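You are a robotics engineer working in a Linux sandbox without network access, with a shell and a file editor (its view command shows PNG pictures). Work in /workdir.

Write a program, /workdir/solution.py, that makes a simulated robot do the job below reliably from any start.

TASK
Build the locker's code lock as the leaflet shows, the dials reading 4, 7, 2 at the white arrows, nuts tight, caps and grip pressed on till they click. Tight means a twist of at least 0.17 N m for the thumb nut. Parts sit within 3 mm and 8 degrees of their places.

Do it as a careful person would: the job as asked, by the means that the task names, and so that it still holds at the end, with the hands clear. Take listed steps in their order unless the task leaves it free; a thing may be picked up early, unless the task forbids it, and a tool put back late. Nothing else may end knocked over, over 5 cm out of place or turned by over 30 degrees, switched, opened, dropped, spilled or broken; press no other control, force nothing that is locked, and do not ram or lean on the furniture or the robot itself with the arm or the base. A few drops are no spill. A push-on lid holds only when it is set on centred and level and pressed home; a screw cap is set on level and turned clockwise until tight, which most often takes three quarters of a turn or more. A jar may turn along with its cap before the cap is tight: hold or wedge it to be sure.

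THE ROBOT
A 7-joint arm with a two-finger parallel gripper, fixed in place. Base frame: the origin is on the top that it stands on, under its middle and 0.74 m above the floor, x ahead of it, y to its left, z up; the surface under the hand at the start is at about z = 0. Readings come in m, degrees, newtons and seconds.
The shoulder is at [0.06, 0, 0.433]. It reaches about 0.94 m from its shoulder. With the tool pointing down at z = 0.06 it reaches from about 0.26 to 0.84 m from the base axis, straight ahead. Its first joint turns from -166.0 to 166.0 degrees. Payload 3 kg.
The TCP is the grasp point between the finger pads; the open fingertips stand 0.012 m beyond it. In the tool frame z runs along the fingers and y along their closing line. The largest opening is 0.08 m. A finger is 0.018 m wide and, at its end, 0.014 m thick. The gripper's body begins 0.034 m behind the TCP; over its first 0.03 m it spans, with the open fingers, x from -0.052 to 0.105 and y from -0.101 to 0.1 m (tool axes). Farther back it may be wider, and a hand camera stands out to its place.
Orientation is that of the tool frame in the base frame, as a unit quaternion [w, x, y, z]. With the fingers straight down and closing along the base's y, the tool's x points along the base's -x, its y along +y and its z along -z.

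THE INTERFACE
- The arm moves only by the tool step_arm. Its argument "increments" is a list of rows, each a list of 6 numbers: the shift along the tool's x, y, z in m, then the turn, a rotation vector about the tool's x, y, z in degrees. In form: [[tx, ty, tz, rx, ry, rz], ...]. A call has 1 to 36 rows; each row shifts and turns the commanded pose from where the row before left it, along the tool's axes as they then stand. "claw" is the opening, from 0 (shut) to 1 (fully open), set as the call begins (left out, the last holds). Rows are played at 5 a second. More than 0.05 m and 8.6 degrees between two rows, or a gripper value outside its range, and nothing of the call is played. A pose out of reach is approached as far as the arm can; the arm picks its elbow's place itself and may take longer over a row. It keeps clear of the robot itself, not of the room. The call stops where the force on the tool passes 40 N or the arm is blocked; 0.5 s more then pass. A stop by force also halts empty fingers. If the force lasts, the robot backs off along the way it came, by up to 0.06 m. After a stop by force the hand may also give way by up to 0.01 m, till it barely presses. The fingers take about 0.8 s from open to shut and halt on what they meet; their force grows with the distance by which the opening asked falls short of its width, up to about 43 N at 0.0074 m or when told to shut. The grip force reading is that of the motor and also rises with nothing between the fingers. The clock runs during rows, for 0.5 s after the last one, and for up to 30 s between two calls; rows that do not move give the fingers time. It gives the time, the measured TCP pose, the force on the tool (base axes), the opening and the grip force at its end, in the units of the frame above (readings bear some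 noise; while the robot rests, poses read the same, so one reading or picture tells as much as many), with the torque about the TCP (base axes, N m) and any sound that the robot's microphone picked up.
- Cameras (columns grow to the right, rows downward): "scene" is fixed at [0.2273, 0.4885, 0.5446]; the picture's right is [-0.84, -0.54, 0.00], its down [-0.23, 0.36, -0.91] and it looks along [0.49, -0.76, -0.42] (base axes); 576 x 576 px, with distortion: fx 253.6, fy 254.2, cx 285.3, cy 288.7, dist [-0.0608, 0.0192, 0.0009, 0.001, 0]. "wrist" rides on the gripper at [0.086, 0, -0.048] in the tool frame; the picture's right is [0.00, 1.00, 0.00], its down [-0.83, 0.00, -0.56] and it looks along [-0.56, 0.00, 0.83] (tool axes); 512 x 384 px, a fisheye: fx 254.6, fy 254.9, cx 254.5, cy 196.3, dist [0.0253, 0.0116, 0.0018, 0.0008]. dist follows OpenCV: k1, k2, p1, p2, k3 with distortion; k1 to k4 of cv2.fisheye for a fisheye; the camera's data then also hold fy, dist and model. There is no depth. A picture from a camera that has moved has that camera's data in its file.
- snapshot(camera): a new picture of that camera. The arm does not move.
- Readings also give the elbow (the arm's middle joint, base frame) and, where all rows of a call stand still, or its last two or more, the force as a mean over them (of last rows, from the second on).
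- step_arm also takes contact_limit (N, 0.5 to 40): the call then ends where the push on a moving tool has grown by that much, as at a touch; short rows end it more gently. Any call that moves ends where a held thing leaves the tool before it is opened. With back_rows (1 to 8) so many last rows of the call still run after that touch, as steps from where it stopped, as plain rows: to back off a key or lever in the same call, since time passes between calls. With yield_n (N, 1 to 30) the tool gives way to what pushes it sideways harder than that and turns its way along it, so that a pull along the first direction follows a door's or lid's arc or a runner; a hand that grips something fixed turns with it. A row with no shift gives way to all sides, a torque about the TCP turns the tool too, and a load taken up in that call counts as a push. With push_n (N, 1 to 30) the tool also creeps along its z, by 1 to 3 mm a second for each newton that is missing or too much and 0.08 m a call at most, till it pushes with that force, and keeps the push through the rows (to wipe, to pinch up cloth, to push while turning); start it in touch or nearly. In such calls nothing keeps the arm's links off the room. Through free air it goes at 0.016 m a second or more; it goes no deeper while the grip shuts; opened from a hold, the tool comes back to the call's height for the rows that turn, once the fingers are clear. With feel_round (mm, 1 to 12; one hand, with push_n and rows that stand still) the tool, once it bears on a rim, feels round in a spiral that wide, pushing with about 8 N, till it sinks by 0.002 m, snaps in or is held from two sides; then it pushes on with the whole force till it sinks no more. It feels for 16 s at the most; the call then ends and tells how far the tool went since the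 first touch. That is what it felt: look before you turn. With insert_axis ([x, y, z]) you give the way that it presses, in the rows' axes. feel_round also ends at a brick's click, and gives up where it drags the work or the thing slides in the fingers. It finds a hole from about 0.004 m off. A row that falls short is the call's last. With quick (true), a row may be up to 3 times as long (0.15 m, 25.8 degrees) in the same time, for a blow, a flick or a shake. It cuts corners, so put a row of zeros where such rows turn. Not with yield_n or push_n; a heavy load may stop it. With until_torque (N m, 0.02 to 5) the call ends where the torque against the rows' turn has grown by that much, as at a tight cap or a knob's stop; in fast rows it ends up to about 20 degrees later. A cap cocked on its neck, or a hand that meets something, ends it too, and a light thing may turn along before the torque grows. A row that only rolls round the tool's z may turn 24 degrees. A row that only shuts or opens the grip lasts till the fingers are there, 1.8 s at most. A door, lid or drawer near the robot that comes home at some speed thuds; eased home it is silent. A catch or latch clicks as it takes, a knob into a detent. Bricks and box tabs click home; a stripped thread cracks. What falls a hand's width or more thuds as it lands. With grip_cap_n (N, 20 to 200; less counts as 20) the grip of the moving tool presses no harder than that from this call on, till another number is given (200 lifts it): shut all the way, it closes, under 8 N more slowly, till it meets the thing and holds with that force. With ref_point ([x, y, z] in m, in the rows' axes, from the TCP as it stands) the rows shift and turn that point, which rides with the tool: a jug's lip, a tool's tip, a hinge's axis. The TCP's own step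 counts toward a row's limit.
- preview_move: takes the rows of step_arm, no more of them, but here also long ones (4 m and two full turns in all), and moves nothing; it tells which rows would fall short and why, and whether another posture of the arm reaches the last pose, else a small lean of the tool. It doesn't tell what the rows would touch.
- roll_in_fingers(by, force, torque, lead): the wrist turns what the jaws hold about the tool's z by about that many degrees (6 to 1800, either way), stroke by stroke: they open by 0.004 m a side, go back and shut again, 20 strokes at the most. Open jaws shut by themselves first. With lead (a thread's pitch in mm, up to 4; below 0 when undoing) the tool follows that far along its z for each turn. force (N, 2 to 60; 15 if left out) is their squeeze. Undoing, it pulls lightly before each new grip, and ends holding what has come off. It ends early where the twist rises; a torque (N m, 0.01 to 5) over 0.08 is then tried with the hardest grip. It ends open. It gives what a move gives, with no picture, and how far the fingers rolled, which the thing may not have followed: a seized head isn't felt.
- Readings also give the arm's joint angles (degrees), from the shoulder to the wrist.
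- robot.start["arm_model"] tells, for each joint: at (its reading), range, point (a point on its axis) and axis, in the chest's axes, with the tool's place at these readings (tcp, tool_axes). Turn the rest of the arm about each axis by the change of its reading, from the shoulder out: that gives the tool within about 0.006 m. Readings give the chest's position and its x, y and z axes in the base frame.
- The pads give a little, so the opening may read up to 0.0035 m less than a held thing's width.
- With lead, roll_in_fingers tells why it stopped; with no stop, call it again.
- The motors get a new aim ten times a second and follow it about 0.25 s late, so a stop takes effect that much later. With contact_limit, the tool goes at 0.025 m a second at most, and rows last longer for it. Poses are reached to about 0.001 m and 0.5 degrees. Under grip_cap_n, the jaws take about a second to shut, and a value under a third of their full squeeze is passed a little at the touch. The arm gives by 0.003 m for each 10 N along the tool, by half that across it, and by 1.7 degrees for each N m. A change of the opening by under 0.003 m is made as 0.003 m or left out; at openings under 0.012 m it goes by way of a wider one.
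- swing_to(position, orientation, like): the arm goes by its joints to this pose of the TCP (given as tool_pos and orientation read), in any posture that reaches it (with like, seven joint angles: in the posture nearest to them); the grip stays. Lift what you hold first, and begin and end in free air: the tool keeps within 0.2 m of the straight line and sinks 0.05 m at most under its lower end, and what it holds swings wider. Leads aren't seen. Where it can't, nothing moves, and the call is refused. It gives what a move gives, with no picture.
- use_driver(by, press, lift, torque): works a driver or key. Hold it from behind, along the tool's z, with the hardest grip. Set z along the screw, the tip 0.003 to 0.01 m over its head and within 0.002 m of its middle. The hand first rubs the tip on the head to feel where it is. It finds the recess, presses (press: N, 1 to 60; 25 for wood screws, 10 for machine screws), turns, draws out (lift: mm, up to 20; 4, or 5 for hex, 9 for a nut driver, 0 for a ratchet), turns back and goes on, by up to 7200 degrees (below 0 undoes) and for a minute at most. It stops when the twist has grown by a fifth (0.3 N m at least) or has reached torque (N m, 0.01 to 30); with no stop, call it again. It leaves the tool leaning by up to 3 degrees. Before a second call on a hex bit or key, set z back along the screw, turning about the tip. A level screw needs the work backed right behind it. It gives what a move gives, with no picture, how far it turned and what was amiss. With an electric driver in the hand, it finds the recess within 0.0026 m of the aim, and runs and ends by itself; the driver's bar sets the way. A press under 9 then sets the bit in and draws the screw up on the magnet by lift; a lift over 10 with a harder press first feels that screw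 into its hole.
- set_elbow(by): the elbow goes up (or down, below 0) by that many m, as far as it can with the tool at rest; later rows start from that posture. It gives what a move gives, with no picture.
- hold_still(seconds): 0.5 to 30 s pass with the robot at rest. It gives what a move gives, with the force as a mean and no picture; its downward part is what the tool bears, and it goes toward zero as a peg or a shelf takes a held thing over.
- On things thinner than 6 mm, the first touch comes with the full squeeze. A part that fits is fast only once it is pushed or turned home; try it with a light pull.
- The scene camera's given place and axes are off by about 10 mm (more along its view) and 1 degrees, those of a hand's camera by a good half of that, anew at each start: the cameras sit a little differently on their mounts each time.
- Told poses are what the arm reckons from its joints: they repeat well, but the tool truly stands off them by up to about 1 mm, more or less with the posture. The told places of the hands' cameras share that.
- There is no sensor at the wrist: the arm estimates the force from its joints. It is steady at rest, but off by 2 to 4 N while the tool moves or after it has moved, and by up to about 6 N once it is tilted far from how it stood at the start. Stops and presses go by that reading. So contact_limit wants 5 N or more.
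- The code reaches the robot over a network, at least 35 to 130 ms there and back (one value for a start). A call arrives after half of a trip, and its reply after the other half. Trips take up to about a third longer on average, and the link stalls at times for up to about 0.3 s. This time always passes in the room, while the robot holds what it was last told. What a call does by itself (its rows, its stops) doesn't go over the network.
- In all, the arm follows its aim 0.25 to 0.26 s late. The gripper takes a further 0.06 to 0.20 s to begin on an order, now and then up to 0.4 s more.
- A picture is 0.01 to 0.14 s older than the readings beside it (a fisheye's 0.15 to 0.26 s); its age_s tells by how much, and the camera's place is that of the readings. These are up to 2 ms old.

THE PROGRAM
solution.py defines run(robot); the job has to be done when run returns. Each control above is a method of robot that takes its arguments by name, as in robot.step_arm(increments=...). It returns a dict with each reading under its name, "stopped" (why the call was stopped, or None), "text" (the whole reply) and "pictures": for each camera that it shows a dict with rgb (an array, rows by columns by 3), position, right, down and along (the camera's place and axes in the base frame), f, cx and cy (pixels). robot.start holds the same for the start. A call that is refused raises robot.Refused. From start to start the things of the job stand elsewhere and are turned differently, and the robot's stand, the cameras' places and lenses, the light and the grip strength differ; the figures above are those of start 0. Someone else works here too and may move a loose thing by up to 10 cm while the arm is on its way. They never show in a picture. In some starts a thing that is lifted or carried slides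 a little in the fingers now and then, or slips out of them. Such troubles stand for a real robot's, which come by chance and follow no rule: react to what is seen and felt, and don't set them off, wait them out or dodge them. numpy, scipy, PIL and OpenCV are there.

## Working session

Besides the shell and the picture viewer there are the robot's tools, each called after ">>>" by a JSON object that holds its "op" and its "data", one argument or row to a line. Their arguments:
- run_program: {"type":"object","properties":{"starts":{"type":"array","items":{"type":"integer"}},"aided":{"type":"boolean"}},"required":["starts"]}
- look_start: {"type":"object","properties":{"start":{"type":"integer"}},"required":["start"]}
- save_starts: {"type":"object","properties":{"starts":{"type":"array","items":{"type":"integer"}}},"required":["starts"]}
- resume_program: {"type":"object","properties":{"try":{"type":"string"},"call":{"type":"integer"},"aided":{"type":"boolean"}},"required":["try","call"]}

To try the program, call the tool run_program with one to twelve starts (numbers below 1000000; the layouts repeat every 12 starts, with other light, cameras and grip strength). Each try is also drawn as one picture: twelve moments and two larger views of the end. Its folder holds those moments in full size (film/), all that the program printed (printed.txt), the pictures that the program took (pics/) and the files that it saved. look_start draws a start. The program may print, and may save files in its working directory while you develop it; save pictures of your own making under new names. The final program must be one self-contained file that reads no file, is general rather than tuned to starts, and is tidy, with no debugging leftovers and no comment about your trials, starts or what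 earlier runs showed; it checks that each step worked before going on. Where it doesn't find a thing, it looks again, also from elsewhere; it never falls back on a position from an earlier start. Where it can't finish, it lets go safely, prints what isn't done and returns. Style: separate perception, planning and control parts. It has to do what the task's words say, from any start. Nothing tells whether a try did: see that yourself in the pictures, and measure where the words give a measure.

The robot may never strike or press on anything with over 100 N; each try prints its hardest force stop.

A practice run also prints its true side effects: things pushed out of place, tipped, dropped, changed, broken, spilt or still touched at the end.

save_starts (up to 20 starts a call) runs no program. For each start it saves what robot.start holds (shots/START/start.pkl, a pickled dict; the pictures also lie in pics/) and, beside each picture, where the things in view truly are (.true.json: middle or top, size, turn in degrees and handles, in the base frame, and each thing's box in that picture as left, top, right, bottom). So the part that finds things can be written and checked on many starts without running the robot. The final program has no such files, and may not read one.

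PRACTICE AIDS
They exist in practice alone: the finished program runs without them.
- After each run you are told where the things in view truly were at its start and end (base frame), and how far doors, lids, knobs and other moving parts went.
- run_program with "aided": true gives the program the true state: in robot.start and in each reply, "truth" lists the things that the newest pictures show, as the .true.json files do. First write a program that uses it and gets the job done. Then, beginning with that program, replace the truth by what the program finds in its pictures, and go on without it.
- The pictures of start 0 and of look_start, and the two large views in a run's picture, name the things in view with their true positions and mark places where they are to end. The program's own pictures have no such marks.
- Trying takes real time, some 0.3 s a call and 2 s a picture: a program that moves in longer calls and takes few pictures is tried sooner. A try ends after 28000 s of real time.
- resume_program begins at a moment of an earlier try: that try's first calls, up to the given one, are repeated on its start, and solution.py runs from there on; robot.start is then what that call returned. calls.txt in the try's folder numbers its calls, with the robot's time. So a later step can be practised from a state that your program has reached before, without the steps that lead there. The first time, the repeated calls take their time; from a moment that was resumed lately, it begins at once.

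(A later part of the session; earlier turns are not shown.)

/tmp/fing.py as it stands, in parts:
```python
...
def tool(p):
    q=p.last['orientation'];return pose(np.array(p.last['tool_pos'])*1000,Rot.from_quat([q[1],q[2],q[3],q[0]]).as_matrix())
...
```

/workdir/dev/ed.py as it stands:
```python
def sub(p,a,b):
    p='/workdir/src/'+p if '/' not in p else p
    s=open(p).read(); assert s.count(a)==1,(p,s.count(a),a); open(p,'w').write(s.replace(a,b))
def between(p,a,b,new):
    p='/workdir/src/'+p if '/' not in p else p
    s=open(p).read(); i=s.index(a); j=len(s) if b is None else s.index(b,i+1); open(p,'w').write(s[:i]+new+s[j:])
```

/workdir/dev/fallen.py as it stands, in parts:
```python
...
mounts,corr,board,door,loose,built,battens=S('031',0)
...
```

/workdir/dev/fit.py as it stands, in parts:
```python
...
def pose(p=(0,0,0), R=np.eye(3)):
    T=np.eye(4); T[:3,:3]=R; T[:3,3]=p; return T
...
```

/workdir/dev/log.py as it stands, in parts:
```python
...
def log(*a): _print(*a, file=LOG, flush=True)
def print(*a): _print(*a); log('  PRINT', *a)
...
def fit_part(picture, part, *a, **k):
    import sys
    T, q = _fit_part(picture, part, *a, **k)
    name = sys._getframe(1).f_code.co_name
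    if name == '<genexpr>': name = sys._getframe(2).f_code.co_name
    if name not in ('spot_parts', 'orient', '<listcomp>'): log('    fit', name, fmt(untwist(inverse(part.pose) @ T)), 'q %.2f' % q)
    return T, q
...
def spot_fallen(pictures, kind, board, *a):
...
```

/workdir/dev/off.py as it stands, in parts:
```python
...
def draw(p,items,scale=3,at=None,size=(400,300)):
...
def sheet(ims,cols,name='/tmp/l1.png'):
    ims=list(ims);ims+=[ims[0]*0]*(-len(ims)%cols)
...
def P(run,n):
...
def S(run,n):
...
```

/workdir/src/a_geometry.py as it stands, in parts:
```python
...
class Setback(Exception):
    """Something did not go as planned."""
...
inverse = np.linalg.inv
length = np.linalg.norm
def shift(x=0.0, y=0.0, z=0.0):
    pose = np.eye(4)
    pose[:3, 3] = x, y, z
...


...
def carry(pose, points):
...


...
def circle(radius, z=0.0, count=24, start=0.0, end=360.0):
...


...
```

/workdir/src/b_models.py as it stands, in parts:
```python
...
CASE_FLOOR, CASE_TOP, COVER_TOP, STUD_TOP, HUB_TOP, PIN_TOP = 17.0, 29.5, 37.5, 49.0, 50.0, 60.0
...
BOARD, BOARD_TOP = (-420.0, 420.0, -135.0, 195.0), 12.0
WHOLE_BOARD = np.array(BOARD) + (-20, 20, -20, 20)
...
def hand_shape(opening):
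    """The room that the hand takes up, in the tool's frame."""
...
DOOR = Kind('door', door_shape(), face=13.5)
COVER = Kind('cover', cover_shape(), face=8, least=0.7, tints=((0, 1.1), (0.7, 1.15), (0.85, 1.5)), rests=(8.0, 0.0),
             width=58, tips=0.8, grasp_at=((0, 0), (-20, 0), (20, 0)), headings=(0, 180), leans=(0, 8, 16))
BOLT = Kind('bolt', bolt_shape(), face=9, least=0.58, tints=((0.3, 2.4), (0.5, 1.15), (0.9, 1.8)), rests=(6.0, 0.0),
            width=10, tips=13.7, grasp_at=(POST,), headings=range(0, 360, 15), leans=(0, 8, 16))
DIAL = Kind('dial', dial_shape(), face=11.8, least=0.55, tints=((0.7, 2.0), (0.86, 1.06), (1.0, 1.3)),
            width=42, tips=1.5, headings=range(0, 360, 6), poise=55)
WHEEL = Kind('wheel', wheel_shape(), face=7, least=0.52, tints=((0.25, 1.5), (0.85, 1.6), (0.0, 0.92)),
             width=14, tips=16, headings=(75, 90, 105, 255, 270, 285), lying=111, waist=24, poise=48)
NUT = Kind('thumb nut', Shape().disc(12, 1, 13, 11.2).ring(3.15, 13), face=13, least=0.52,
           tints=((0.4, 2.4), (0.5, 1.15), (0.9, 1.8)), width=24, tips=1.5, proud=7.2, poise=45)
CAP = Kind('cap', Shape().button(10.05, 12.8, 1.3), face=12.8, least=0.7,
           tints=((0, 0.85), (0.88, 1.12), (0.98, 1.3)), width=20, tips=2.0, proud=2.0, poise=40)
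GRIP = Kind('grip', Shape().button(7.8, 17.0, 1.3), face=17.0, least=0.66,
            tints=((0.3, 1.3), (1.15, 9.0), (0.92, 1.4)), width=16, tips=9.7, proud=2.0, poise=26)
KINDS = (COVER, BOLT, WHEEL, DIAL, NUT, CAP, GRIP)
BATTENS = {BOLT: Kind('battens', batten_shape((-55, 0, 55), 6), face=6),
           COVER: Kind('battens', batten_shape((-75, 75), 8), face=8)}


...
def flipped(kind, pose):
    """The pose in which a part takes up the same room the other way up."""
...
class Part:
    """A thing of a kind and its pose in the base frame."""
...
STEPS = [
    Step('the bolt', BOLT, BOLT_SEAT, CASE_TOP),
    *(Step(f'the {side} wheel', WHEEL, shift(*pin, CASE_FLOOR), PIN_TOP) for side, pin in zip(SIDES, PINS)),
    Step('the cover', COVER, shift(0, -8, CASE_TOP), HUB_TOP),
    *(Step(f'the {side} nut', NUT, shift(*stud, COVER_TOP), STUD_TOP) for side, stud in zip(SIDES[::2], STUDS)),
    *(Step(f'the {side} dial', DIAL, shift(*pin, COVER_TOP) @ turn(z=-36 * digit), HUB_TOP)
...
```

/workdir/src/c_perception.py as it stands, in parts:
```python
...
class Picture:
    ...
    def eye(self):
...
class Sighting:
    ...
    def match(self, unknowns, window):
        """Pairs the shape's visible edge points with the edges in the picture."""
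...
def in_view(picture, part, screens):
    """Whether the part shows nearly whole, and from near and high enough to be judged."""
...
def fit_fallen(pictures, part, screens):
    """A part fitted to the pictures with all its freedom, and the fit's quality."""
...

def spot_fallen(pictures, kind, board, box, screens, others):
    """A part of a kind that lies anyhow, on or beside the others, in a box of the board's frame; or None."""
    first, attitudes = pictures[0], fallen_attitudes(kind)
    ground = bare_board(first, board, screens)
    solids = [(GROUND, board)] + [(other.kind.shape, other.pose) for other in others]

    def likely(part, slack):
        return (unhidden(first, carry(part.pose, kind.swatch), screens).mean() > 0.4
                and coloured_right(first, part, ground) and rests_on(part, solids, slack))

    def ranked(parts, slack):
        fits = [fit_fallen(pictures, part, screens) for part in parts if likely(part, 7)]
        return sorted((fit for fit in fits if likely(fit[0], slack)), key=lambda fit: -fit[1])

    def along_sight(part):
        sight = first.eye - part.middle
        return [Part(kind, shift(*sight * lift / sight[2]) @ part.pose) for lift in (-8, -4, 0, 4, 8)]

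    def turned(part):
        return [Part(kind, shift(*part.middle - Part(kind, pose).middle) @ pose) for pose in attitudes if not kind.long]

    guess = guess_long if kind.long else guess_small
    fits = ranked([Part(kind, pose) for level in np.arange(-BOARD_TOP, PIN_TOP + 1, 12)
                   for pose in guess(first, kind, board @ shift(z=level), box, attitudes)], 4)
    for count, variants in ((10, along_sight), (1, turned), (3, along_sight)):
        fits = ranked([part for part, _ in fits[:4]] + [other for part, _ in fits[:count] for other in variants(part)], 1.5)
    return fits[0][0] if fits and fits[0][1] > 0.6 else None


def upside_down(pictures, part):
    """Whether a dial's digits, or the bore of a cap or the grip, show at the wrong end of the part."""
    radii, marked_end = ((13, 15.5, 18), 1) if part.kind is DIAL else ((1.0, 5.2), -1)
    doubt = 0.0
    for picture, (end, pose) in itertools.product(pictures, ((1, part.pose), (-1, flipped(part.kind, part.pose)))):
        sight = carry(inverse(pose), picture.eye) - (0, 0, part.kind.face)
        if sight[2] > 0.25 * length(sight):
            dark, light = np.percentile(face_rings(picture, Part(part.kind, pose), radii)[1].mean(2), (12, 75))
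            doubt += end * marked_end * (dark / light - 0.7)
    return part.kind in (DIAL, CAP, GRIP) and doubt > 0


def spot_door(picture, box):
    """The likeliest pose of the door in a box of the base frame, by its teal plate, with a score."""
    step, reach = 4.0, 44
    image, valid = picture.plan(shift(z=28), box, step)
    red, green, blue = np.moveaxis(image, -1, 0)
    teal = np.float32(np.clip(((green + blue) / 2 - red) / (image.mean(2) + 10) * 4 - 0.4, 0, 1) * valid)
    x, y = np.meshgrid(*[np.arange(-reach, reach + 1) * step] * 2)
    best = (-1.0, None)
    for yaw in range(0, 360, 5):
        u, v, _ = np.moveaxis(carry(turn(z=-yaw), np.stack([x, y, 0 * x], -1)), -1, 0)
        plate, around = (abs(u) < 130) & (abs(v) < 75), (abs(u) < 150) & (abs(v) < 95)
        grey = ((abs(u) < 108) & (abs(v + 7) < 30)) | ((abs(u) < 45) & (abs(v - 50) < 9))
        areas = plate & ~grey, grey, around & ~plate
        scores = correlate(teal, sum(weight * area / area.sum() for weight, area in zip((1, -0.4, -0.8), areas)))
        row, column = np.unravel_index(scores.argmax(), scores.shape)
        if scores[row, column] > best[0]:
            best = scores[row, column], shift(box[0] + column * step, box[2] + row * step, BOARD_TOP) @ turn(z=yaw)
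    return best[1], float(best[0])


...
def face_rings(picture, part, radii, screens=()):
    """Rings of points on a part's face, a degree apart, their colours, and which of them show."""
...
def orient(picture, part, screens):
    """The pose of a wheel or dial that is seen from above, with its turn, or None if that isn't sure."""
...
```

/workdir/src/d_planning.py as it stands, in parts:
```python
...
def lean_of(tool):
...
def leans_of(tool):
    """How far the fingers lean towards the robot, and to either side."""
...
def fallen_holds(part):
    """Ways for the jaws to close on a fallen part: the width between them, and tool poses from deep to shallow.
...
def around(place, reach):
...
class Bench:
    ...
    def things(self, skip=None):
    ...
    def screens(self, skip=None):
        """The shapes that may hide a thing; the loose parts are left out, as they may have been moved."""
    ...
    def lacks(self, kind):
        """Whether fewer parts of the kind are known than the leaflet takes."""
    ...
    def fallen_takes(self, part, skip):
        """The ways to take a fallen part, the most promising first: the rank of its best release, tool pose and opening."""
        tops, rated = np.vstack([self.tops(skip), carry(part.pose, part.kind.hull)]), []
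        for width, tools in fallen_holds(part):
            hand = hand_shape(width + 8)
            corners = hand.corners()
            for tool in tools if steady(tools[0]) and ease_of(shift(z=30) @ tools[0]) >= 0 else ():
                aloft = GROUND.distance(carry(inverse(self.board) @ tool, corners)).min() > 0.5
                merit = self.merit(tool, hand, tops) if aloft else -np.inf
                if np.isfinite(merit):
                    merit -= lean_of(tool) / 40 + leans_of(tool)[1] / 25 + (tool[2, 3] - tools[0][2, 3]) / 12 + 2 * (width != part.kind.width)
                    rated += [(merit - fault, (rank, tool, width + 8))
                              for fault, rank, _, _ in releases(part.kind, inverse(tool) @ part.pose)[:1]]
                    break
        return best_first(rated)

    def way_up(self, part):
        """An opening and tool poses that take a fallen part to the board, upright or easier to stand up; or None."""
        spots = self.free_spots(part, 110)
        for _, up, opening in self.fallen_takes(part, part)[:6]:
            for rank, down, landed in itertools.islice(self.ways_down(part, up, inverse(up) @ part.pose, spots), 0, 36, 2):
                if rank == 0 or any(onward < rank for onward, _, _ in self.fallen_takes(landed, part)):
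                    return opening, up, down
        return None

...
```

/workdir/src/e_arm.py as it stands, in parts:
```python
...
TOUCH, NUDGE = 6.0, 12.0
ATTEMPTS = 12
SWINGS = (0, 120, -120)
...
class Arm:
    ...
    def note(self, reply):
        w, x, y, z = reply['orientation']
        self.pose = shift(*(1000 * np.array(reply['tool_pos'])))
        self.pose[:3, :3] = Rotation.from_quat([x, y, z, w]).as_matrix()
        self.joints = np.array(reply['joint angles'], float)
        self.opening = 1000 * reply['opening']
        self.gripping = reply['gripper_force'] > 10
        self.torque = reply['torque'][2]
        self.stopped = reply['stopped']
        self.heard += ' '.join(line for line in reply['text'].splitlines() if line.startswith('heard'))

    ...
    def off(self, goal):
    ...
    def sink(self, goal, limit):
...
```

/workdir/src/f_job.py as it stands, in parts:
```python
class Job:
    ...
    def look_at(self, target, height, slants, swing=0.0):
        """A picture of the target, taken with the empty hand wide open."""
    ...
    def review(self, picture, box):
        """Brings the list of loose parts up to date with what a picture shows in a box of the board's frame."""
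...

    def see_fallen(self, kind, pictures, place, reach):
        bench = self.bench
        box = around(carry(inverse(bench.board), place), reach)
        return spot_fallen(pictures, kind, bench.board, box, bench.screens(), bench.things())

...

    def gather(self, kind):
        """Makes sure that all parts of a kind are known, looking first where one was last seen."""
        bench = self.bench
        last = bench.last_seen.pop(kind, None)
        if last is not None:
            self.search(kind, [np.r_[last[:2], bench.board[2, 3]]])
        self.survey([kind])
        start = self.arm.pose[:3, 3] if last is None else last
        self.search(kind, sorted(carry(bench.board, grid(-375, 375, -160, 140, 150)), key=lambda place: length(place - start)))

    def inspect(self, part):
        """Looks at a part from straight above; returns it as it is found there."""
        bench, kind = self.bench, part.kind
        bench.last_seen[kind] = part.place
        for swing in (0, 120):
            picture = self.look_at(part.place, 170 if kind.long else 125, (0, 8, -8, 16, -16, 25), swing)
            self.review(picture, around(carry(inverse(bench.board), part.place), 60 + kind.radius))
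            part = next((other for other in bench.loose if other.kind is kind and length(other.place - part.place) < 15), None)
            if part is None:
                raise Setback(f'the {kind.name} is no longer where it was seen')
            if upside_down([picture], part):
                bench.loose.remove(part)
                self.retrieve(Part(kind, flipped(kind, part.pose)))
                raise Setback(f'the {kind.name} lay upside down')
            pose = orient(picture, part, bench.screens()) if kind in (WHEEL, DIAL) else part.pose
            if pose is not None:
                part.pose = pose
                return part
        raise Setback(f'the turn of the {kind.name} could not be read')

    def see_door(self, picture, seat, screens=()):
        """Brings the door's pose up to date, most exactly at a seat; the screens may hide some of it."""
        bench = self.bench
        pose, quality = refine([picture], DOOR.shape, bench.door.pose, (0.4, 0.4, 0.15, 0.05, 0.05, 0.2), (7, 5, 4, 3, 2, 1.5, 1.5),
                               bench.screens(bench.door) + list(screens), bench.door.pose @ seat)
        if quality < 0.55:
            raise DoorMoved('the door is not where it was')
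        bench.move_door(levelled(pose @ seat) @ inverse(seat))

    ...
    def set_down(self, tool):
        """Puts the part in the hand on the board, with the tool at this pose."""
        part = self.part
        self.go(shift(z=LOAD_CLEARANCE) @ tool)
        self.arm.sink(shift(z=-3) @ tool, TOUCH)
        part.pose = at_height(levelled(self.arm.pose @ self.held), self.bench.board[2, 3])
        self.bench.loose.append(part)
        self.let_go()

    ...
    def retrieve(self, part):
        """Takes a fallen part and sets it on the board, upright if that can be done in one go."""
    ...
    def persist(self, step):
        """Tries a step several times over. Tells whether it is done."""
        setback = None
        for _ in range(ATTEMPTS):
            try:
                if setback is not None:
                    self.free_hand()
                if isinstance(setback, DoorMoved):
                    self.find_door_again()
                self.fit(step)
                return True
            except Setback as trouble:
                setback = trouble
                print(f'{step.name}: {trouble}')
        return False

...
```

```bash
cd /workdir && sed -n 1,135p runs/032_start50/log.txt | grep -v "see_door\|held" | cut -c1-190
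```

```text
GATHER wheel c1
    !! t417 None ['heard: thud'] op 80.0 at 532.7 182.7 173.9
  pic 1 search c5 J 20 21 1 136 -1 24 -86
    gone [] new ['thumb nut(-99 -109 0)', 'grip(-179 -22 -0)']
  pic 2 search c9 J 17 28 0 132 -0 20 -171
    FALLEN wheel 2 -166.1 -87.4 11.2 tilt 112 q 0.80
  pic 3 examine c11 J 30 38 1 120 -1 22 -156
  pic 4 examine c15 J 29 39 0 118 -0 23 82
  pic 5 examine c19 J 30 39 0 117 -0 24 -36
    FALLEN wheel 3 -165.8 -86.4 11.9 tilt 112 q 0.65
  PRINT a wheel has fallen and is taken up again
    WAYUP wheel -165.8 -86.4 11.9 tilt 112 o22 556.3 297.8 29.4 h97(rel 66) lean 40 -> 620.1 334.3 44.6 h210(rel 179) lean 28 tilt 44
    sink 6.0 err 0.9 0.7 14.8 F 1.2 5.2 3.4 stop
    sink 6.0 err -0.3 1.1 11.4 F -1.5 2.2 2.5 stop
  SETBACK the fingers met something beside the wheel
GATHER wheel c25
  pic 6 search c27 J 28 34 6 112 -6 35 -59
  pic 7 search c31 J 32 38 -1 111 1 30 -166
    FALLEN wheel 2 -166.9 -85.1 11.9 tilt 111 q 0.77
  pic 8 examine c33 J 31 38 -0 120 1 22 -167
  pic 9 examine c37 J 29 39 0 118 0 23 72
  pic 10 examine c41 J 29 39 2 117 -2 24 -44
    FALLEN wheel 3 None
GATHER wheel c41
  pic 11 search c43 J 23 34 0 111 -0 35 -53
    gone ['grip(-181 -23 -0)'] new []
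  pic 12 search c47 J 20 38 0 112 -0 30 -176
    FALLEN wheel 2 -127.7 19.4 30.3 tilt 0 q 0.81
  pic 13 examine c49 J 19 35 1 120 -1 25 -177
  pic 14 examine c53 J 19 36 -1 118 2 26 61
  pic 15 examine c57 J 19 36 1 118 -1 25 -56
    FALLEN wheel 3 -127.8 19.4 29.8 tilt 0 q 0.72
  PRINT a wheel has fallen and is taken up again
    WAYUP wheel -127.8 19.4 29.8 tilt 0 o22 605.7 189.1 50.2 h186(rel 166) lean 0 -> 642.1 324.8 36.6 h191(rel 162) lean 0 tilt 0
    sink 6.0 err 0.1 0.7 0.1 F 0.5 2.8 -0.3 
    sink 6.0 err -0.5 0.4 2.6 F -2.4 2.2 1.7 stop
GATHER dial c68
  pic 16 search c70 J 4 6 -1 161 0 12 -168
  pic 17 search c74 J 4 17 0 155 1 8 72
    FALLEN dial 2 125.4 36.0 19.3 tilt 0 q 0.87
  pic 18 examine c76 J -2 22 0 156 2 2 66
  pic 19 examine c80 J -1 22 1 155 -3 2 -48
  pic 20 examine c84 J -2 21 0 157 -4 2 -168
    FALLEN dial 3 125.2 35.9 19.6 tilt 1 q 0.82
  PRINT a dial has fallen and is taken up again
    WAYUP dial 125.2 35.9 19.6 tilt 1 o50 439.7 -2.5 38.3 h103(rel 103) lean 0 -> 559.7 -43.3 24.8 h87(rel 92) lean 0 tilt 1
    sink 6.0 err -0.2 -0.1 0.4 F 0.0 1.5 1.4 
    sink 6.0 err 0.9 -0.1 14.3 F 2.1 1.7 2.2 stop
GATHER dial c95
  pic 21 search c97 J 7 21 -2 134 1 25 -83
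    gone [] new ['dial(50 115 -0)', 'thumb nut(-85 142 0)']
GATHER grip c97
  pic 22 search c99 J 32 61 6 60 -6 58 -70
  pic 23 search c103 J 30 67 3 56 -3 57 -174
    FALLEN grip 2 None
  pic 24 survey c105 J 23 50 2 74 -2 56 -182
    gone [] new ['wheel(-164 -81 -0)']
  pic 25 survey c107 J 15 14 -4 138 2 28 -177
    gone ['wheel(-164 -81 -0)'] new ['grip(-177 -23 0)']
  pic 26 survey c109 J -6 -11 -18 172 -10 19 -182
  pic 27 survey c113 J -35 10 -1 163 2 8 -25
  pic 28 survey c117 J -15 15 2 153 -3 13 -178
  pic 29 survey c121 J 2 4 6 169 14 22 7
    gone ['dial(330 60 -0)'] new ['dial(323 49 -0)']
  pic 30 survey c123 J -16 3 -13 172 5 34 -1
  pic 31 survey c127 J 21 16 0 150 1 14 -127
    gone ['grip(-177 -23 0)'] new []
  pic 32 survey c131 J 28 33 -1 118 1 30 60
  pic 33 survey c135 J 11 42 2 101 -2 37 -132
  pic 34 survey c139 J 5 26 -2 131 1 23 35
  pic 35 survey c143 J 20 70 -1 54 -3 42 -165
  pic 36 survey c147 J 32 58 -0 70 0 52 24
    gone [] new ['grip(-184 -24 0)']
STEP 0 the bolt call~147 t 889.0
  pic 37 inspect c151 J 32 63 -9 65 -8 50 -93
  pic 38 grasp c155 J 19 68 -2 65 -3 40 -144
    fit fit_standing 0.1 0.0 0.6 0.0 -0.0 0.0 q 0.81
    fit fit_standing 0.1 0.0 0.6 0.0 -0.0 0.0 q 0.81
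    fit fit_standing 1.3 0.8 -1.3 -0.0 -0.0 -0.2 q 0.48
    sink 6.0 err 0.4 0.5 0.1 F 0.7 3.1 2.0 
  pic 39 aim c161 J 28 30 -11 150 -9 -7 -139
    sink 6.0 err 0.5 -0.3 2.4 F 1.2 2.1 1.2 stop
  pic 40 see_seated c169 J 65 20 -35 163 -2 -10 -130
    fit see_seated -1.1 0.3 -0.2 0.0 -0.0 -0.6 q 0.76
STEP 1 the left wheel call~169 t 941.0
  pic 41 search c171 J 29 26 -8 127 7 28 -149
    gone ['grip(-180 -23 0)'] new []
  pic 42 search c175 J 20 34 0 120 0 26 74
    FALLEN wheel 2 -166.7 -85.1 12.2 tilt 111 q 0.82
  pic 43 examine c177 J 30 39 -0 118 0 23 84
  pic 44 examine c181 J 30 39 1 117 -1 24 -35
  pic 45 examine c185 J 29 38 1 120 -2 22 -154
    FALLEN wheel 3 None
  pic 46 survey c187 J 22 50 1 75 -1 55 -162
    gone [] new ['wheel(-164 -82 -0)']
  pic 47 survey c189 J 11 14 -0 138 0 28 -175
    gone ['wheel(-164 -82 -0)'] new ['grip(-177 -23 -0)']
  pic 48 survey c191 J -10 -11 -14 171 -8 19 -182
    gone ['dial(323 49 -0)'] new ['dial(330 60 0)']
  pic 49 survey c195 J -34 10 -2 163 2 7 -24
  pic 50 survey c199 J -15 15 2 153 -2 13 -177
  pic 51 survey c203 J 2 4 6 169 14 21 8
    gone ['dial(330 60 -0)'] new ['dial(324 50 -0)']
  pic 52 survey c205 J -16 3 -13 172 6 35 -1
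  pic 53 survey c209 J 21 16 -0 150 0 14 -126
    gone ['grip(-177 -23 -0)'] new []
  pic 54 survey c213 J 28 33 -1 118 0 29 62
  pic 55 survey c217 J 11 42 2 101 -2 38 -131
  pic 56 survey c221 J 4 26 -1 131 1 23 36
  pic 57 survey c225 J 21 70 -2 52 -3 43 -164
  pic 58 survey c229 J 32 58 -0 70 1 52 25
    gone [] new ['grip(-183 -24 0)']
  pic 59 search c231 J 20 25 -2 127 1 28 12
    gone ['grip(-183 -24 0)'] new []
  pic 60 search c235 J 16 28 2 132 -2 20 -107
    FALLEN wheel 2 -167.1 -85.4 12.3 tilt 111 q 0.77
  pic 61 examine c237 J 29 39 2 118 -2 23 -94
  pic 62 examine c241 J 27 38 3 120 -4 23 -173
  pic 63 examine c245 J 30 39 -0 118 0 23 63
    FALLEN wheel 3 -167.2 -85.2 12.2 tilt 111 q 0.66
  PRINT a wheel has fallen and is taken up again
    WAYUP wheel -167.2 -85.2 12.2 tilt 111 o22 559.0 298.0 31.8 h90(rel 59) lean 40 -> 650.0 224.4 45.4 h192(rel 171) lean 28 tilt 43
    sink 6.0 err 0.5 -0.1 11.8 F 0.5 0.3 2.8 stop
    sink 6.0 err 0.4 0.4 10.8 F -1.1 2.1 1.4 stop
  SETBACK the fingers met something beside the wheel
  PRINT the left wheel: the fingers met something beside the wheel
STEP 1 the left wheel call~253 t 1238.3
  pic 64 search c255 J 31 30 1 119 -1 32 -58
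  pic 65 search c259 J 26 34 3 119 -4 27 -178
    FALLEN wheel 2 -167.5 -84.7 11.5 tilt 112 q 0.78
  pic 66 examine c261 J 28 38 2 119 -3 23 -178
  pic 67 examine c265 J 30 39 -1 117 1 23 58
```

```bash
cd /workdir && cat > /tmp/v.py <<'E'
exec(open('/workdir/dev/off.py').read())
st=S('032',1); board=st[2]
ps=[P('032','p%d'%n) for n in (3,4,5,61,62,63)]
place=carry(board,(-166,-86,12))
ims=[]
for g in (ps[:3],ps[3:]):
    part=spot_fallen(g,WHEEL,board,around((-166,-86),20),[(DOOR.shape,st[3])],[Part(DOOR,st[3])])
    print(part.pose, [fit_fallen([p],part,[])[1] for p in g])
    for p in g: ims.append(draw(p,[(WHEEL.shape,part.pose)],3.2,part.middle,(400,330)))
sheet(ims,3)
E
python3 /tmp/v.py; sed -n 135,165p runs/032_start50/log.txt | grep -v "see_door\|held" | cut -c1-190
```

```text
[[ -0.12  -0.99  -0.11 558.89]
 [ -0.38  -0.05   0.92 275.63]
 [ -0.92   0.15  -0.37  30.25]
 [  0.     0.     0.     1.  ]] [np.float64(0.843780269761253), np.float64(0.6893472538554575), np.float64(0.8878725964064751)]
[[  0.37  -0.93   0.   559.03]
 [ -0.33  -0.13   0.93 275.63]
 [ -0.87  -0.35  -0.36  30.48]
 [  0.     0.     0.     1.  ]] [np.float64(0.8057884552358369), np.float64(0.7962666860969355), np.float64(0.6309924353919023)]
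  pic 67 examine c265 J 30 39 -1 117 1 23 58
  pic 68 examine c269 J 29 40 1 116 -1 24 -19
    FALLEN wheel 3 -167.3 -84.7 11.5 tilt 111 q 0.74
  PRINT a wheel has fallen and is taken up again
    WAYUP wheel -167.3 -84.7 11.5 tilt 111 o22 560.0 297.7 33.2 h86(rel 55) lean 40 -> 567.2 307.1 46.1 h216(rel 184) lean 28 tilt 43
    sink 6.0 err -0.2 0.5 0.0 F 1.1 1.1 4.0 
    sink 6.0 err 0.2 -0.1 5.0 F -0.9 3.4 1.0 stop
  pic 69 survey c281 J 18 50 8 74 -7 56 -168
  pic 70 survey c283 J 1 14 10 138 -5 28 -180
    gone [] new ['grip(-177 -23 -0)']
  pic 71 survey c285 J -18 -11 -4 172 -2 19 -195
    gone ['dial(324 50 -0)'] new ['dial(330 60 -0)']
  pic 72 survey c289 J -33 10 -3 163 2 8 -33
  pic 73 survey c293 J -15 15 2 152 -2 13 -167
  pic 74 survey c297 J -5 5 13 169 20 20 13
  pic 75 survey c299 J -24 3 -7 173 13 34 1
  pic 76 survey c303 J 21 16 -0 150 -0 14 -114
  pic 77 survey c307 J 28 33 -1 118 1 29 72
    gone ['grip(-178 -21 -0)'] new []
  pic 78 survey c311 J 12 42 2 100 -2 38 -120
  pic 79 survey c315 J 20 70 -1 53 -1 42 -174
  pic 80 survey c319 J 32 58 -1 70 1 52 16
  pic 81 survey c323 J 2 26 2 132 -2 24 -170
  pic 82 search c325 J 22 35 5 110 -5 36 -144
  pic 83 search c329 J 26 43 -0 102 0 35 71
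    FALLEN wheel 2 None
  pic 84 search c331 J 18 23 -2 130 1 26 61
    gone [] new ['grip(-179 -22 -0)']
  pic 85 search c335 J 19 27 -1 134 0 19 -56
    FALLEN wheel 2 -24.5 11.3 17.8 tilt 114 q 0.62
  pic 86 examine c337 J 16 30 -0 137 -0 14 -59
```

View /tmp/l1.png

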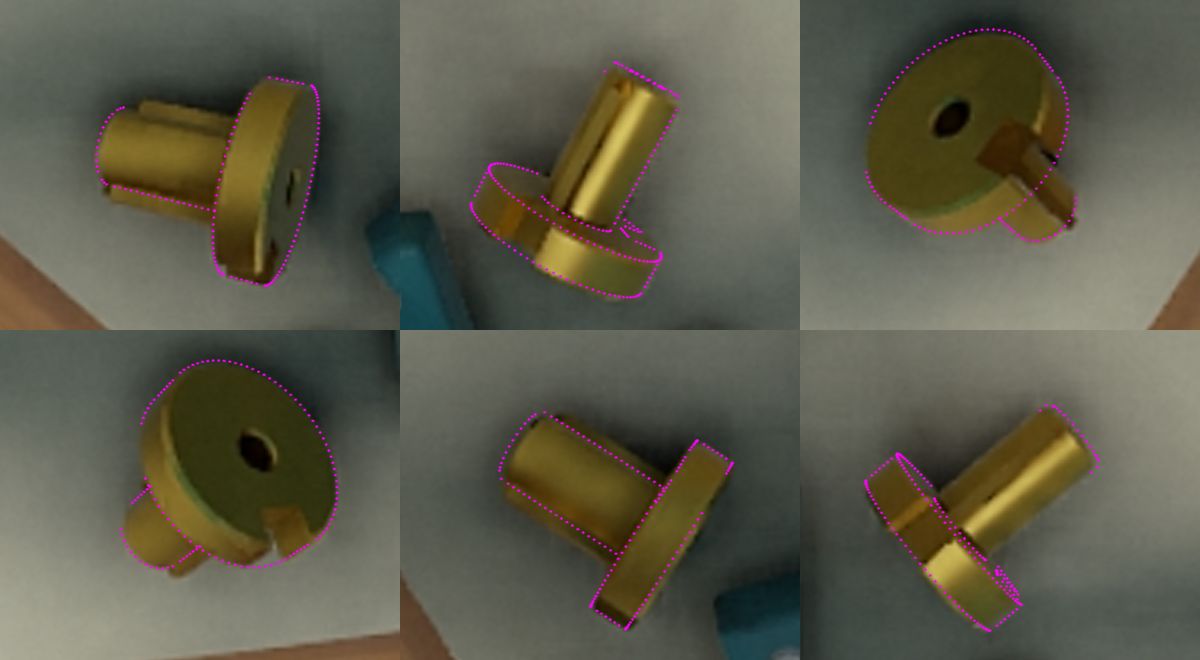

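```bash
cd /workdir && cat > /tmp/v.py <<'E'
exec(open('/workdir/dev/off.py').read())
import re
res={}
for run in sorted(glob.glob('runs/030*'))+sorted(glob.glob('runs/028*'))+sorted(glob.glob('runs/023*')):
    name=run.split('/')[1]
    lines=open(run+'/log.txt').read().splitlines()
    step=None
    for l in lines:
        m=re.match(r'STEP (\d+)',l)
        if m: step=int(m.group(1))
        m=re.match(r'\s+pic (\d+) (inspect|grasp)',l)
        if m and step is not None and STEPS[step].kind in (NUT,CAP,GRIP):
            kind=STEPS[step].kind
            p=P(name,'p'+m.group(1)); st=S(name,step)
            nuts=[T for n,T in st[4] if n==kind.name]
            best=max((fit_part(p,Part(kind,T),[]) for T in nuts if length(T[:2,3]-p.eye[:2])<100),key=lambda f:f[1]-length(f[0][:3,3]-p.eye)/100,default=None)
            if best is None: continue
            res.setdefault((kind.name,m.group(2)),[]).append(round(float(best[1]),2))
for k,v in res.items(): print(k,sorted(v)[:12],np.median(v),len(v))
st=S('032',1); board=st[2]; ims=[]
for n in range(1,104):
    p=P('032','p%d'%n)
    part=Part(GRIP,board@shift(-179,-22,0))
    if in_view(p,part,[(DOOR.shape,st[3])]) and length(p.eye-part.place)<260:
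        T,q=max((fit_part(p,Part(GRIP,part.pose@shift(*o)),[]) for o in circle(3,0,4)),key=lambda f:f[1])
        s=p.eye-part.place
        print(n,'%.0f/%.0f:%.2f'%(length(s),np.degrees(np.arccos(s[2]/length(s))),q),end='; ')
        if q>0.66 and len(ims)<6: ims.append(draw(p,[(GRIP.shape,T)],6,part.middle,(300,260)))
sheet(ims,3)
E
python3 /tmp/v.py
```

```text
('thumb nut', 'inspect') [0.02, 0.04, 0.06, 0.26, 0.29, 0.74, 0.75, 0.75, 0.75, 0.76, 0.76, 0.77] 0.95 42
('thumb nut', 'grasp') [0.05, 0.11, 0.62, 0.63, 0.63, 0.64, 0.65, 0.65, 0.66, 0.67, 0.68, 0.68] 0.715 30
('cap', 'inspect') [0.02, 0.03, 0.82, 0.82, 0.84, 0.86, 0.86, 0.86, 0.87, 0.88, 0.89, 0.89] 0.905 42
('cap', 'grasp') [0.0, 0.0, 0.6, 0.71, 0.72, 0.72, 0.73, 0.73, 0.74, 0.75, 0.75, 0.76] 0.83 44
('grip', 'inspect') [0.45, 0.91, 0.91, 0.92, 0.94, 0.95, 0.95, 0.96, 0.97, 0.98, 0.98, 0.99] 0.95 12
('grip', 'grasp') [0.78, 0.83, 0.84, 0.84, 0.85, 0.85, 0.87, 0.87, 0.9, 0.91, 0.92] 0.85 11
2 190/31:0.64; 3 138/20:0.68; 4 192/47:0.61; 5 160/36:0.52; 6 205/9:0.74; 7 190/31:0.62; 8 142/24:0.63; 9 191/47:0.59; 10 155/33:0.57; 11 224/25:0.67; 12 195/34:0.91; 13 169/29:0.66; 14 160/22:0.55; 15 205/44:0.71; 31 252/43:0.63; 32 217/33:0.56; 36 226/36:0.72; 41 224/24:0.66; 42 175/21:0.73; 43 190/47:0.57; 44 161/36:0.56; 45 138/19:0.67; 53 254/44:0.62; 54 217/33:0.61; 58 226/36:0.71; 59 249/35:0.64; 60 231/45:0.72; 61 133/13:0.65; 62 148/28:0.59; 63 193/47:0.64; 64 213/18:0.66; 65 180/24:0.75; 66 148/30:0.56; 67 192/47:0.57; 68 168/39:0.58; 77 217/33:0.65; 82 223/25:0.61; 83 191/31:0.69; 84 230/28:0.67; 91 203/44:0.61; 92 197/41:0.60; 93 149/28:0.60; 97 150/29:0.63; 98 105/25:0.57; 
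```

View /tmp/l1.png

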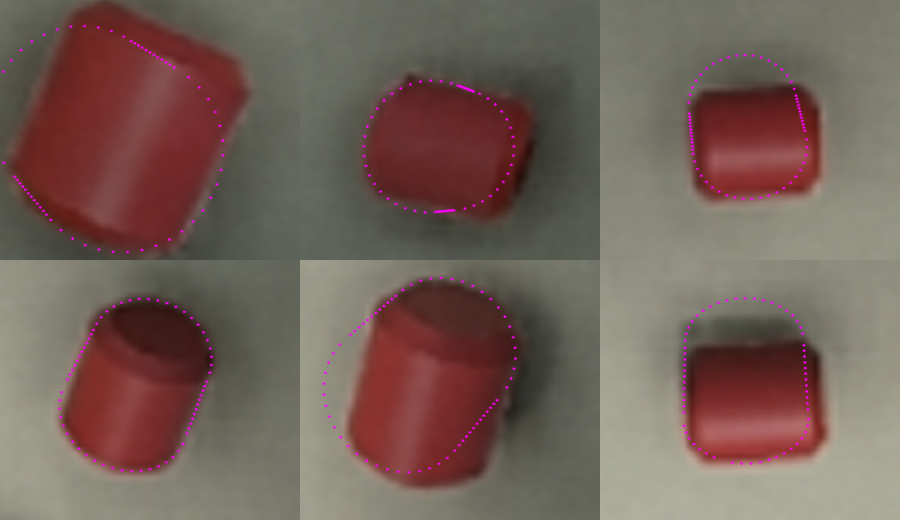

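```bash
cd /workdir && cat dev/ed.py && cat > /tmp/e.py <<'E'
exec(open('/workdir/dev/ed.py').read())
sub('src/b_models.py', """KINDS = (COVER, BOLT, WHEEL, DIAL, NUT, CAP, GRIP)
""", """KINDS = (COVER, BOLT, WHEEL, DIAL, NUT, CAP, GRIP)
# What marks one end of a part: the radii of rings that cross it, its contrast, and the end (1 is the top).
MARKS = {DIAL: ((13, 15.5, 18), 0.83, 1), NUT: ((3.6, 7.5), 0.63, -1), CAP: ((1, 5.2), 0.7, -1), GRIP: ((1, 5.2), 0.7, -1)}
""")
sub('src/b_models.py', "face=17.0, least=0.66", "face=17.0, least=0.72")
between('src/c_perception.py', 'def upside_down(', 'def spot_door(', '''def upside_down(pictures, part):
    """Whether a dial's digits, a nut's countersink or the bore of a cap or the grip show at the wrong end."""
    if part.kind not in MARKS:
        return False
    (radii, contrast, marked_end), doubt = MARKS[part.kind], 0.0
    for picture, (end, pose) in itertools.product(pictures, ((1, part.pose), (-1, flipped(part.kind, part.pose)))):
        sight = carry(inverse(pose), picture.eye) - (0, 0, part.kind.face)
        if sight[2] > 0.25 * length(sight):
            dark, light = np.percentile(face_rings(picture, Part(part.kind, pose), radii)[1].mean(2), (12, 75))
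            doubt += end * marked_end * (dark / light - contrast)
    return doubt > 0


''')
sub('src/c_perception.py', '''def spot_fallen(pictures, kind, board, box, screens, others):
    """A part of a kind that lies anyhow, on or beside the others, in a box of the board's frame; or None."""''',
'''def spot_fallen(pictures, kind, board, box, screens, others, hints):
    """A part of a kind that lies anyhow, on or beside the others, as hinted or in a box of the board's frame; or None."""''')
sub('src/c_perception.py', '''    fits = ranked([Part(kind, pose) for level in np.arange(-BOARD_TOP, PIN_TOP + 1, 12)
                   for pose in guess(first, kind, board @ shift(z=level), box, attitudes)], 4)''',
'''    fits = ranked([*hints, *(Part(kind, pose) for level in np.arange(-BOARD_TOP, PIN_TOP + 1, 12)
                             for pose in guess(first, kind, board @ shift(z=level), box, attitudes))], 4)''')
sub('src/d_planning.py', '''        for width, tools in fallen_holds(part):
            hand = hand_shape(width + 8)
''', '''        for (width, tools), slack in itertools.product(fallen_holds(part), (14, 7)):
            hand = hand_shape(width + slack)
''')
sub('src/d_planning.py', '''                    merit -= lean_of(tool) / 40 + leans_of(tool)[1] / 25 + (tool[2, 3] - tools[0][2, 3]) / 12 + 2 * (width != part.kind.width)
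                    rated += [(merit - fault, (rank, tool, width + 8))
''', '''                    merit += slack / 5 - (tool[2, 3] - tools[0][2, 3]) / 12 - 2 * (width != part.kind.width)
                    merit -= lean_of(tool) / 40 + leans_of(tool)[1] / 25
                    rated += [(merit - fault, (rank, tool, width + slack))
''')
sub('src/d_planning.py', "self.fallen_takes(part, part)[:6]", "self.fallen_takes(part, part)[:10]")
between('src/f_job.py', '    def see_fallen(', '    def gather(', '''    def see_fallen(self, kind, pictures, place, reach, hints=()):
        bench = self.bench
        box = around(carry(inverse(bench.board), place), reach)
        return spot_fallen(pictures, kind, bench.board, box, bench.screens(), bench.things(), hints)

    def examine(self, part):
        """Looks from all sides at a part that seems to have fallen; returns it as it is found there, or None."""
        kind = part.kind
        pictures = [self.look_at(part.middle, 170 if kind.long else 125, (32, 24, 40, 14), swing) for swing in (0, 120, 120)]
        part = self.see_fallen(kind, pictures, part.middle, 20, [part])
        return Part(kind, flipped(kind, part.pose)) if part is not None and upside_down(pictures, part) else part

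    def search(self, kind, places):
        """Looks at the places in turn for missing parts of a kind, and stands those that have fallen on the board."""
        for place in places:
            part = None
            with contextlib.suppress(Setback):
                if self.bench.lacks(kind):
                    pictures = [self.look_at(place, 210, (14, 24, 0, 35))]
                    self.review(pictures[0], WHOLE_BOARD)
                if self.bench.lacks(kind):
                    pictures.append(self.look_at(place, 170, (30, 22, 38), 120))
                    part = self.see_fallen(kind, pictures, place, 100)
                    part = part and self.examine(part)
            if part is not None:
                self.retrieve(part)

''')
between('src/f_job.py', '    def inspect(', '    def see_door(', '''    def inspect(self, part):
        """Looks at a part from straight above; returns it as it is found there."""
        bench, kind = self.bench, part.kind
        bench.last_seen[kind] = part.place
        for swing in (0, 120):
            picture = self.look_at(part.place, 170 if kind.long else 125, (0, 8, -8, 16, -16, 25), swing)
            self.review(picture, around(carry(inverse(bench.board), part.place), 60 + kind.radius))
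            found = next((other for other in bench.loose if other.kind is kind and length(other.place - part.place) < 15), None)
            if found is not None and not stands_upright(picture, found, bench.screens()):
                bench.loose.remove(found)
            if found not in bench.loose:
                fallen = bench.lacks(kind) and self.examine(found or part)
                if fallen:
                    self.retrieve(fallen)
                raise Setback(f'the {kind.name} does not stand where it was seen')
            part = found
            pose = orient(picture, part, bench.screens()) if kind in (WHEEL, DIAL) else part.pose
            if pose is not None:
                part.pose = pose
                return part
        raise Setback(f'the turn of the {kind.name} could not be read')

''')
sub('src/c_perception.py', '''def spot_door(''', '''def stands_upright(picture, part, screens):
    """Whether a close look from above bears out that the part stands on its foot."""
    crisp = not part.kind.round or fit_part(picture, part, screens)[1] > part.kind.least + 0.06
    return crisp and not upside_down([picture], part)


def spot_door(''')
sub('src/f_job.py', '''        self.arm.sink(shift(z=-3) @ tool, TOUCH)
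''', '''        if self.arm.sink(shift(z=-3) @ tool, TOUCH) > 6:
            self.arm.sink(shift(z=-3) @ tool, NUDGE)
''')
sub('src/f_job.py', '''        setback = None
        for _ in range(ATTEMPTS):
            try:
''', '''        setback, deadline = None, self.arm.time + PATIENCE
        for _ in range(ATTEMPTS):
            if self.arm.time > deadline:
                break
            try:
''')
sub('src/e_arm.py', "ATTEMPTS = 12", "ATTEMPTS, PATIENCE = 12, 1200.0")
sub('src/e_arm.py', """        self.joints = np.array(reply['joint angles'], float)
""", """        self.time = reply['time']
        self.joints = np.array(reply['joint angles'], float)
""")
E
python3 /tmp/e.py && cat src/a_geometry.py | sed -n 1,110p; cat dev/fallen.py dev/upplan.py
```

```text
def sub(p,a,b):
    p='/workdir/src/'+p if '/' not in p else p
    s=open(p).read(); assert s.count(a)==1,(p,s.count(a),a); open(p,'w').write(s.replace(a,b))
def between(p,a,b,new):
    p='/workdir/src/'+p if '/' not in p else p
    s=open(p).read(); i=s.index(a); j=len(s) if b is None else s.index(b,i+1); open(p,'w').write(s[:i]+new+s[j:])
"""Builds the locker's code lock as its leaflet shows.

Lengths are in mm and angles in degrees; a pose is a 4 x 4 matrix. The door's frame has its
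origin under the door's middle, on the work board, x along the row of dials and -y towards
the bolt's tongue. A part's frame has its origin in the middle of its underside.
"""
import contextlib
import functools
import itertools

import cv2
import numpy as np
from scipy.spatial.transform import Rotation

CODE = (4, 7, 2)


class Setback(Exception):
    """Something did not go as planned."""


class DoorMoved(Setback):
    """The door is not where it was last seen."""


# ============================================================================ geometry

inverse = np.linalg.inv
length = np.linalg.norm


def shift(x=0.0, y=0.0, z=0.0):
    pose = np.eye(4)
    pose[:3, 3] = x, y, z
    return pose


def turn(x=0.0, y=0.0, z=0.0):
    pose = np.eye(4)
    pose[:3, :3] = cv2.Rodrigues(np.radians([x, y, z]).astype(float))[0]
    return pose


def twist(values):
    """The pose for a shift followed by a rotation vector."""
    return shift(*values[:3]) @ turn(*values[3:])


def untwist(pose):
    return np.r_[pose[:3, 3], Rotation.from_matrix(pose[:3, :3]).as_rotvec(degrees=True)]


def carry(pose, points):
    return np.asarray(points, float) @ pose[:3, :3].T + pose[:3, 3]


def wrap(angle, period=360.0):
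    return (angle + period / 2) % period - period / 2


def yaw_of(pose):
    return np.degrees(np.arctan2(pose[1, 0], pose[0, 0]))


def tilt_of(pose):
    return np.degrees(np.arccos(np.clip(pose[2, 2], -1, 1)))


def levelled(pose):
    return shift(*pose[:3, 3]) @ turn(z=yaw_of(pose))


def at_height(pose, height):
    return shift(z=height - pose[2, 3]) @ pose


def circle(radius, z=0.0, count=24, start=0.0, end=360.0):
    angles = np.radians(start + (end - start) * (np.arange(count) + 0.5) / count)
    return np.c_[radius * np.cos(angles), radius * np.sin(angles), np.full(count, z)]


def grid(x0, x1, y0, y1, step, z=0.0):
    return np.array([(x, y, z) for x in np.arange(x0, x1 + 1e-6, step) for y in np.arange(y0, y1 + 1e-6, step)])


def rectangle(x0, x1, y0, y1):
    return [(x0, y0), (x1, y0), (x1, y1), (x0, y1), (x0, y0)]


class Shape:
    """A rigid thing: the edges that show in pictures, and the solids that hide and hit."""

    def __init__(self, spacing=1.2):
        self.spacing = spacing
        self.points = np.zeros((0, 3))
        self.tangents = np.zeros((0, 3))
        self.faces = np.zeros((0, 2, 3))
        self.sharp = np.zeros(0, bool)
        self.blocks = []
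        self.barrels = []

    def _add(self, points, tangents, one_face, other_face, sharp):
        faces = np.stack([np.broadcast_to(face, points.shape) for face in (one_face, other_face)], 1)
        self.points = np.vstack([self.points, points])
        self.tangents = np.vstack([self.tangents, np.broadcast_to(tangents, points.shape)])
        self.faces = np.vstack([self.faces, faces])
        self.sharp = np.r_[self.sharp, [sharp] * len(points)]

    def _between(self, start, end):
        start, end = np.array(start, float), np.array(end, float)
exec(open('/workdir/dev/off.py').read())
mounts,corr,board,door,loose,built,battens=S('031',0)
ALL={k.name:k for k in (*KINDS,DOOR)}
fallen=[(WHEEL,(3,4),(605,188,43)),(WHEEL,(7,8),(557,290,24)),(WHEEL,(11,12),(523,130,46)),(DIAL,(15,16),(439,-3,32)),(DIAL,(34,36),(548,-5,18)),(NUT,(21,22),(495,258,19)),(GRIP,(29,30),(687,389,20))]
others=[Part(DOOR,door)]+[Part(ALL[n],T) for n,T in loose]
screens=[(DOOR.shape,door)]
ims=[]
_ff=fit_fallen;Q=[]
def fit_fallen(*a):
    r=_ff(*a);Q.append(r);return r
for kind,ns,true in fallen:
    ps=[P('031','p%d'%n) for n in ns]; c=carry(inverse(board),true);Q.clear()
    t=time.time(); r=spot_fallen(ps,kind,board,around(c+(30,-20,0),90),screens,others)
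    Q.sort(key=lambda f:-f[1]); far=[f for f in Q if length(f[0].middle-true)>20]
    print(kind.name,'%.1fs'%(time.time()-t),len(Q),' | '.join('%s t%.0f q%.2f'%((p.middle-true).round(0),tilt_of(p.pose),q) for p,q in Q[:2]+far[:2]), '=>',r and ((r.middle-true).round(0),round(tilt_of(r.pose)),upside_down(ps,r)))
    for p in ps: ims.append(draw(p,[(kind.shape,r.pose)] if r else [],3,true,(256,220)))
sheet(ims,6)
exec(open('/workdir/dev/off.py').read())
cal=pickle.load(open('/workdir/dev/cal18.pkl','rb'))
rng=np.random.default_rng(int(sys.argv[1])); from multiprocessing import Pool
def one(i):
    rng=np.random.default_rng(i)
    door=cal[rng.choice(sorted(cal))][0]; b=Bench(door); t=time.time()
    b.update([Part(k,door@shift(x,y,z)@turn(z=a)) for k,x,y,z,a in LAY],[])
    n=rng.choice([1,2,3,5,6,7,8,9,10,11,12,13,13])
    for step in STEPS[:n+1]:
        part=min([p for p in b.loose if p.kind is step.kind],key=lambda p:length(p.place-door[:3,3]))
        b.loose.remove(part)
        if step is not STEPS[n]: b.built.append(Part(step.kind,door@step.seat))
    kind=part.kind; home=carry(inverse(door),part.place); solids=[(GROUND,door)]+[(o.kind.shape,o.pose) for o in b.things()]
    tilt=rng.choice([0,kind.lying,kind.lying]+[180]*(kind in (DIAL,CAP,GRIP)))
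    for _ in range(200):
        xy=home[:2]+rng.random()*(STEPS[n].seat[:2,3]-home[:2])+rng.normal(0,30,2)
        for z in (0,14,17,37.5):
            p=Part(kind,door@shift(*xy)@grounded(kind,turn(z=rng.uniform(0,360))@turn(y=tilt),z))
            g=np.min([s.distance(carry(inverse(T)@p.pose,np.vstack([kind.hull,kind.core]))) for s,T in solids],0)
            gm=np.min([s.distance(carry(inverse(T),[p.middle*(1,1,0)+(0,0,door[2,3]+z)])) for s,T in solids])
            if g.min()>-0.3 and gm<1: break
        else: continue
        break
    out='%d %s tilt %d at %s r%.0f:'%(i,kind.name,tilt,np.r_[xy,z].round(),distance_out(p.place))
    for r in range(4):
        w=b.way_up(p)
        if w is None: out+=' FAIL'; break
        out+=' o%.0f'%w[0]; w=w[1:]
        pose=w[1]@inverse(w[0])@p.pose; tl=tilt_of(pose)
        out+=' [%.0f h%.0f -> %.0f h%.0f r%.0f tilt %.0f drop %.0f]'%(lean_of(w[0])*np.sign(w[0][2,0]),twirl_of(w[0]),lean_of(w[1])*np.sign(w[1][2,0]),twirl_of(w[1]),distance_out(w[1][:3,3]),tl,carry(pose,kind.hull)[:,2].min()-door[2,3])
        if tl<=kind.poise+3: break
        ax=pose[:3,2]; rest=kind.lying if tl<180-kind.poise-1 else 180
        p=Part(kind,grounded(kind,shift(*pose[:3,3])@turn(z=np.degrees(np.arctan2(ax[1],ax[0])))@turn(y=rest),door[2,3]))
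    return out+' %.0fs'%(time.time()-t)
with Pool(2) as pool:
    for o in pool.imap(one,range(int(sys.argv[1]),int(sys.argv[2]))): print(o,flush=True)
```

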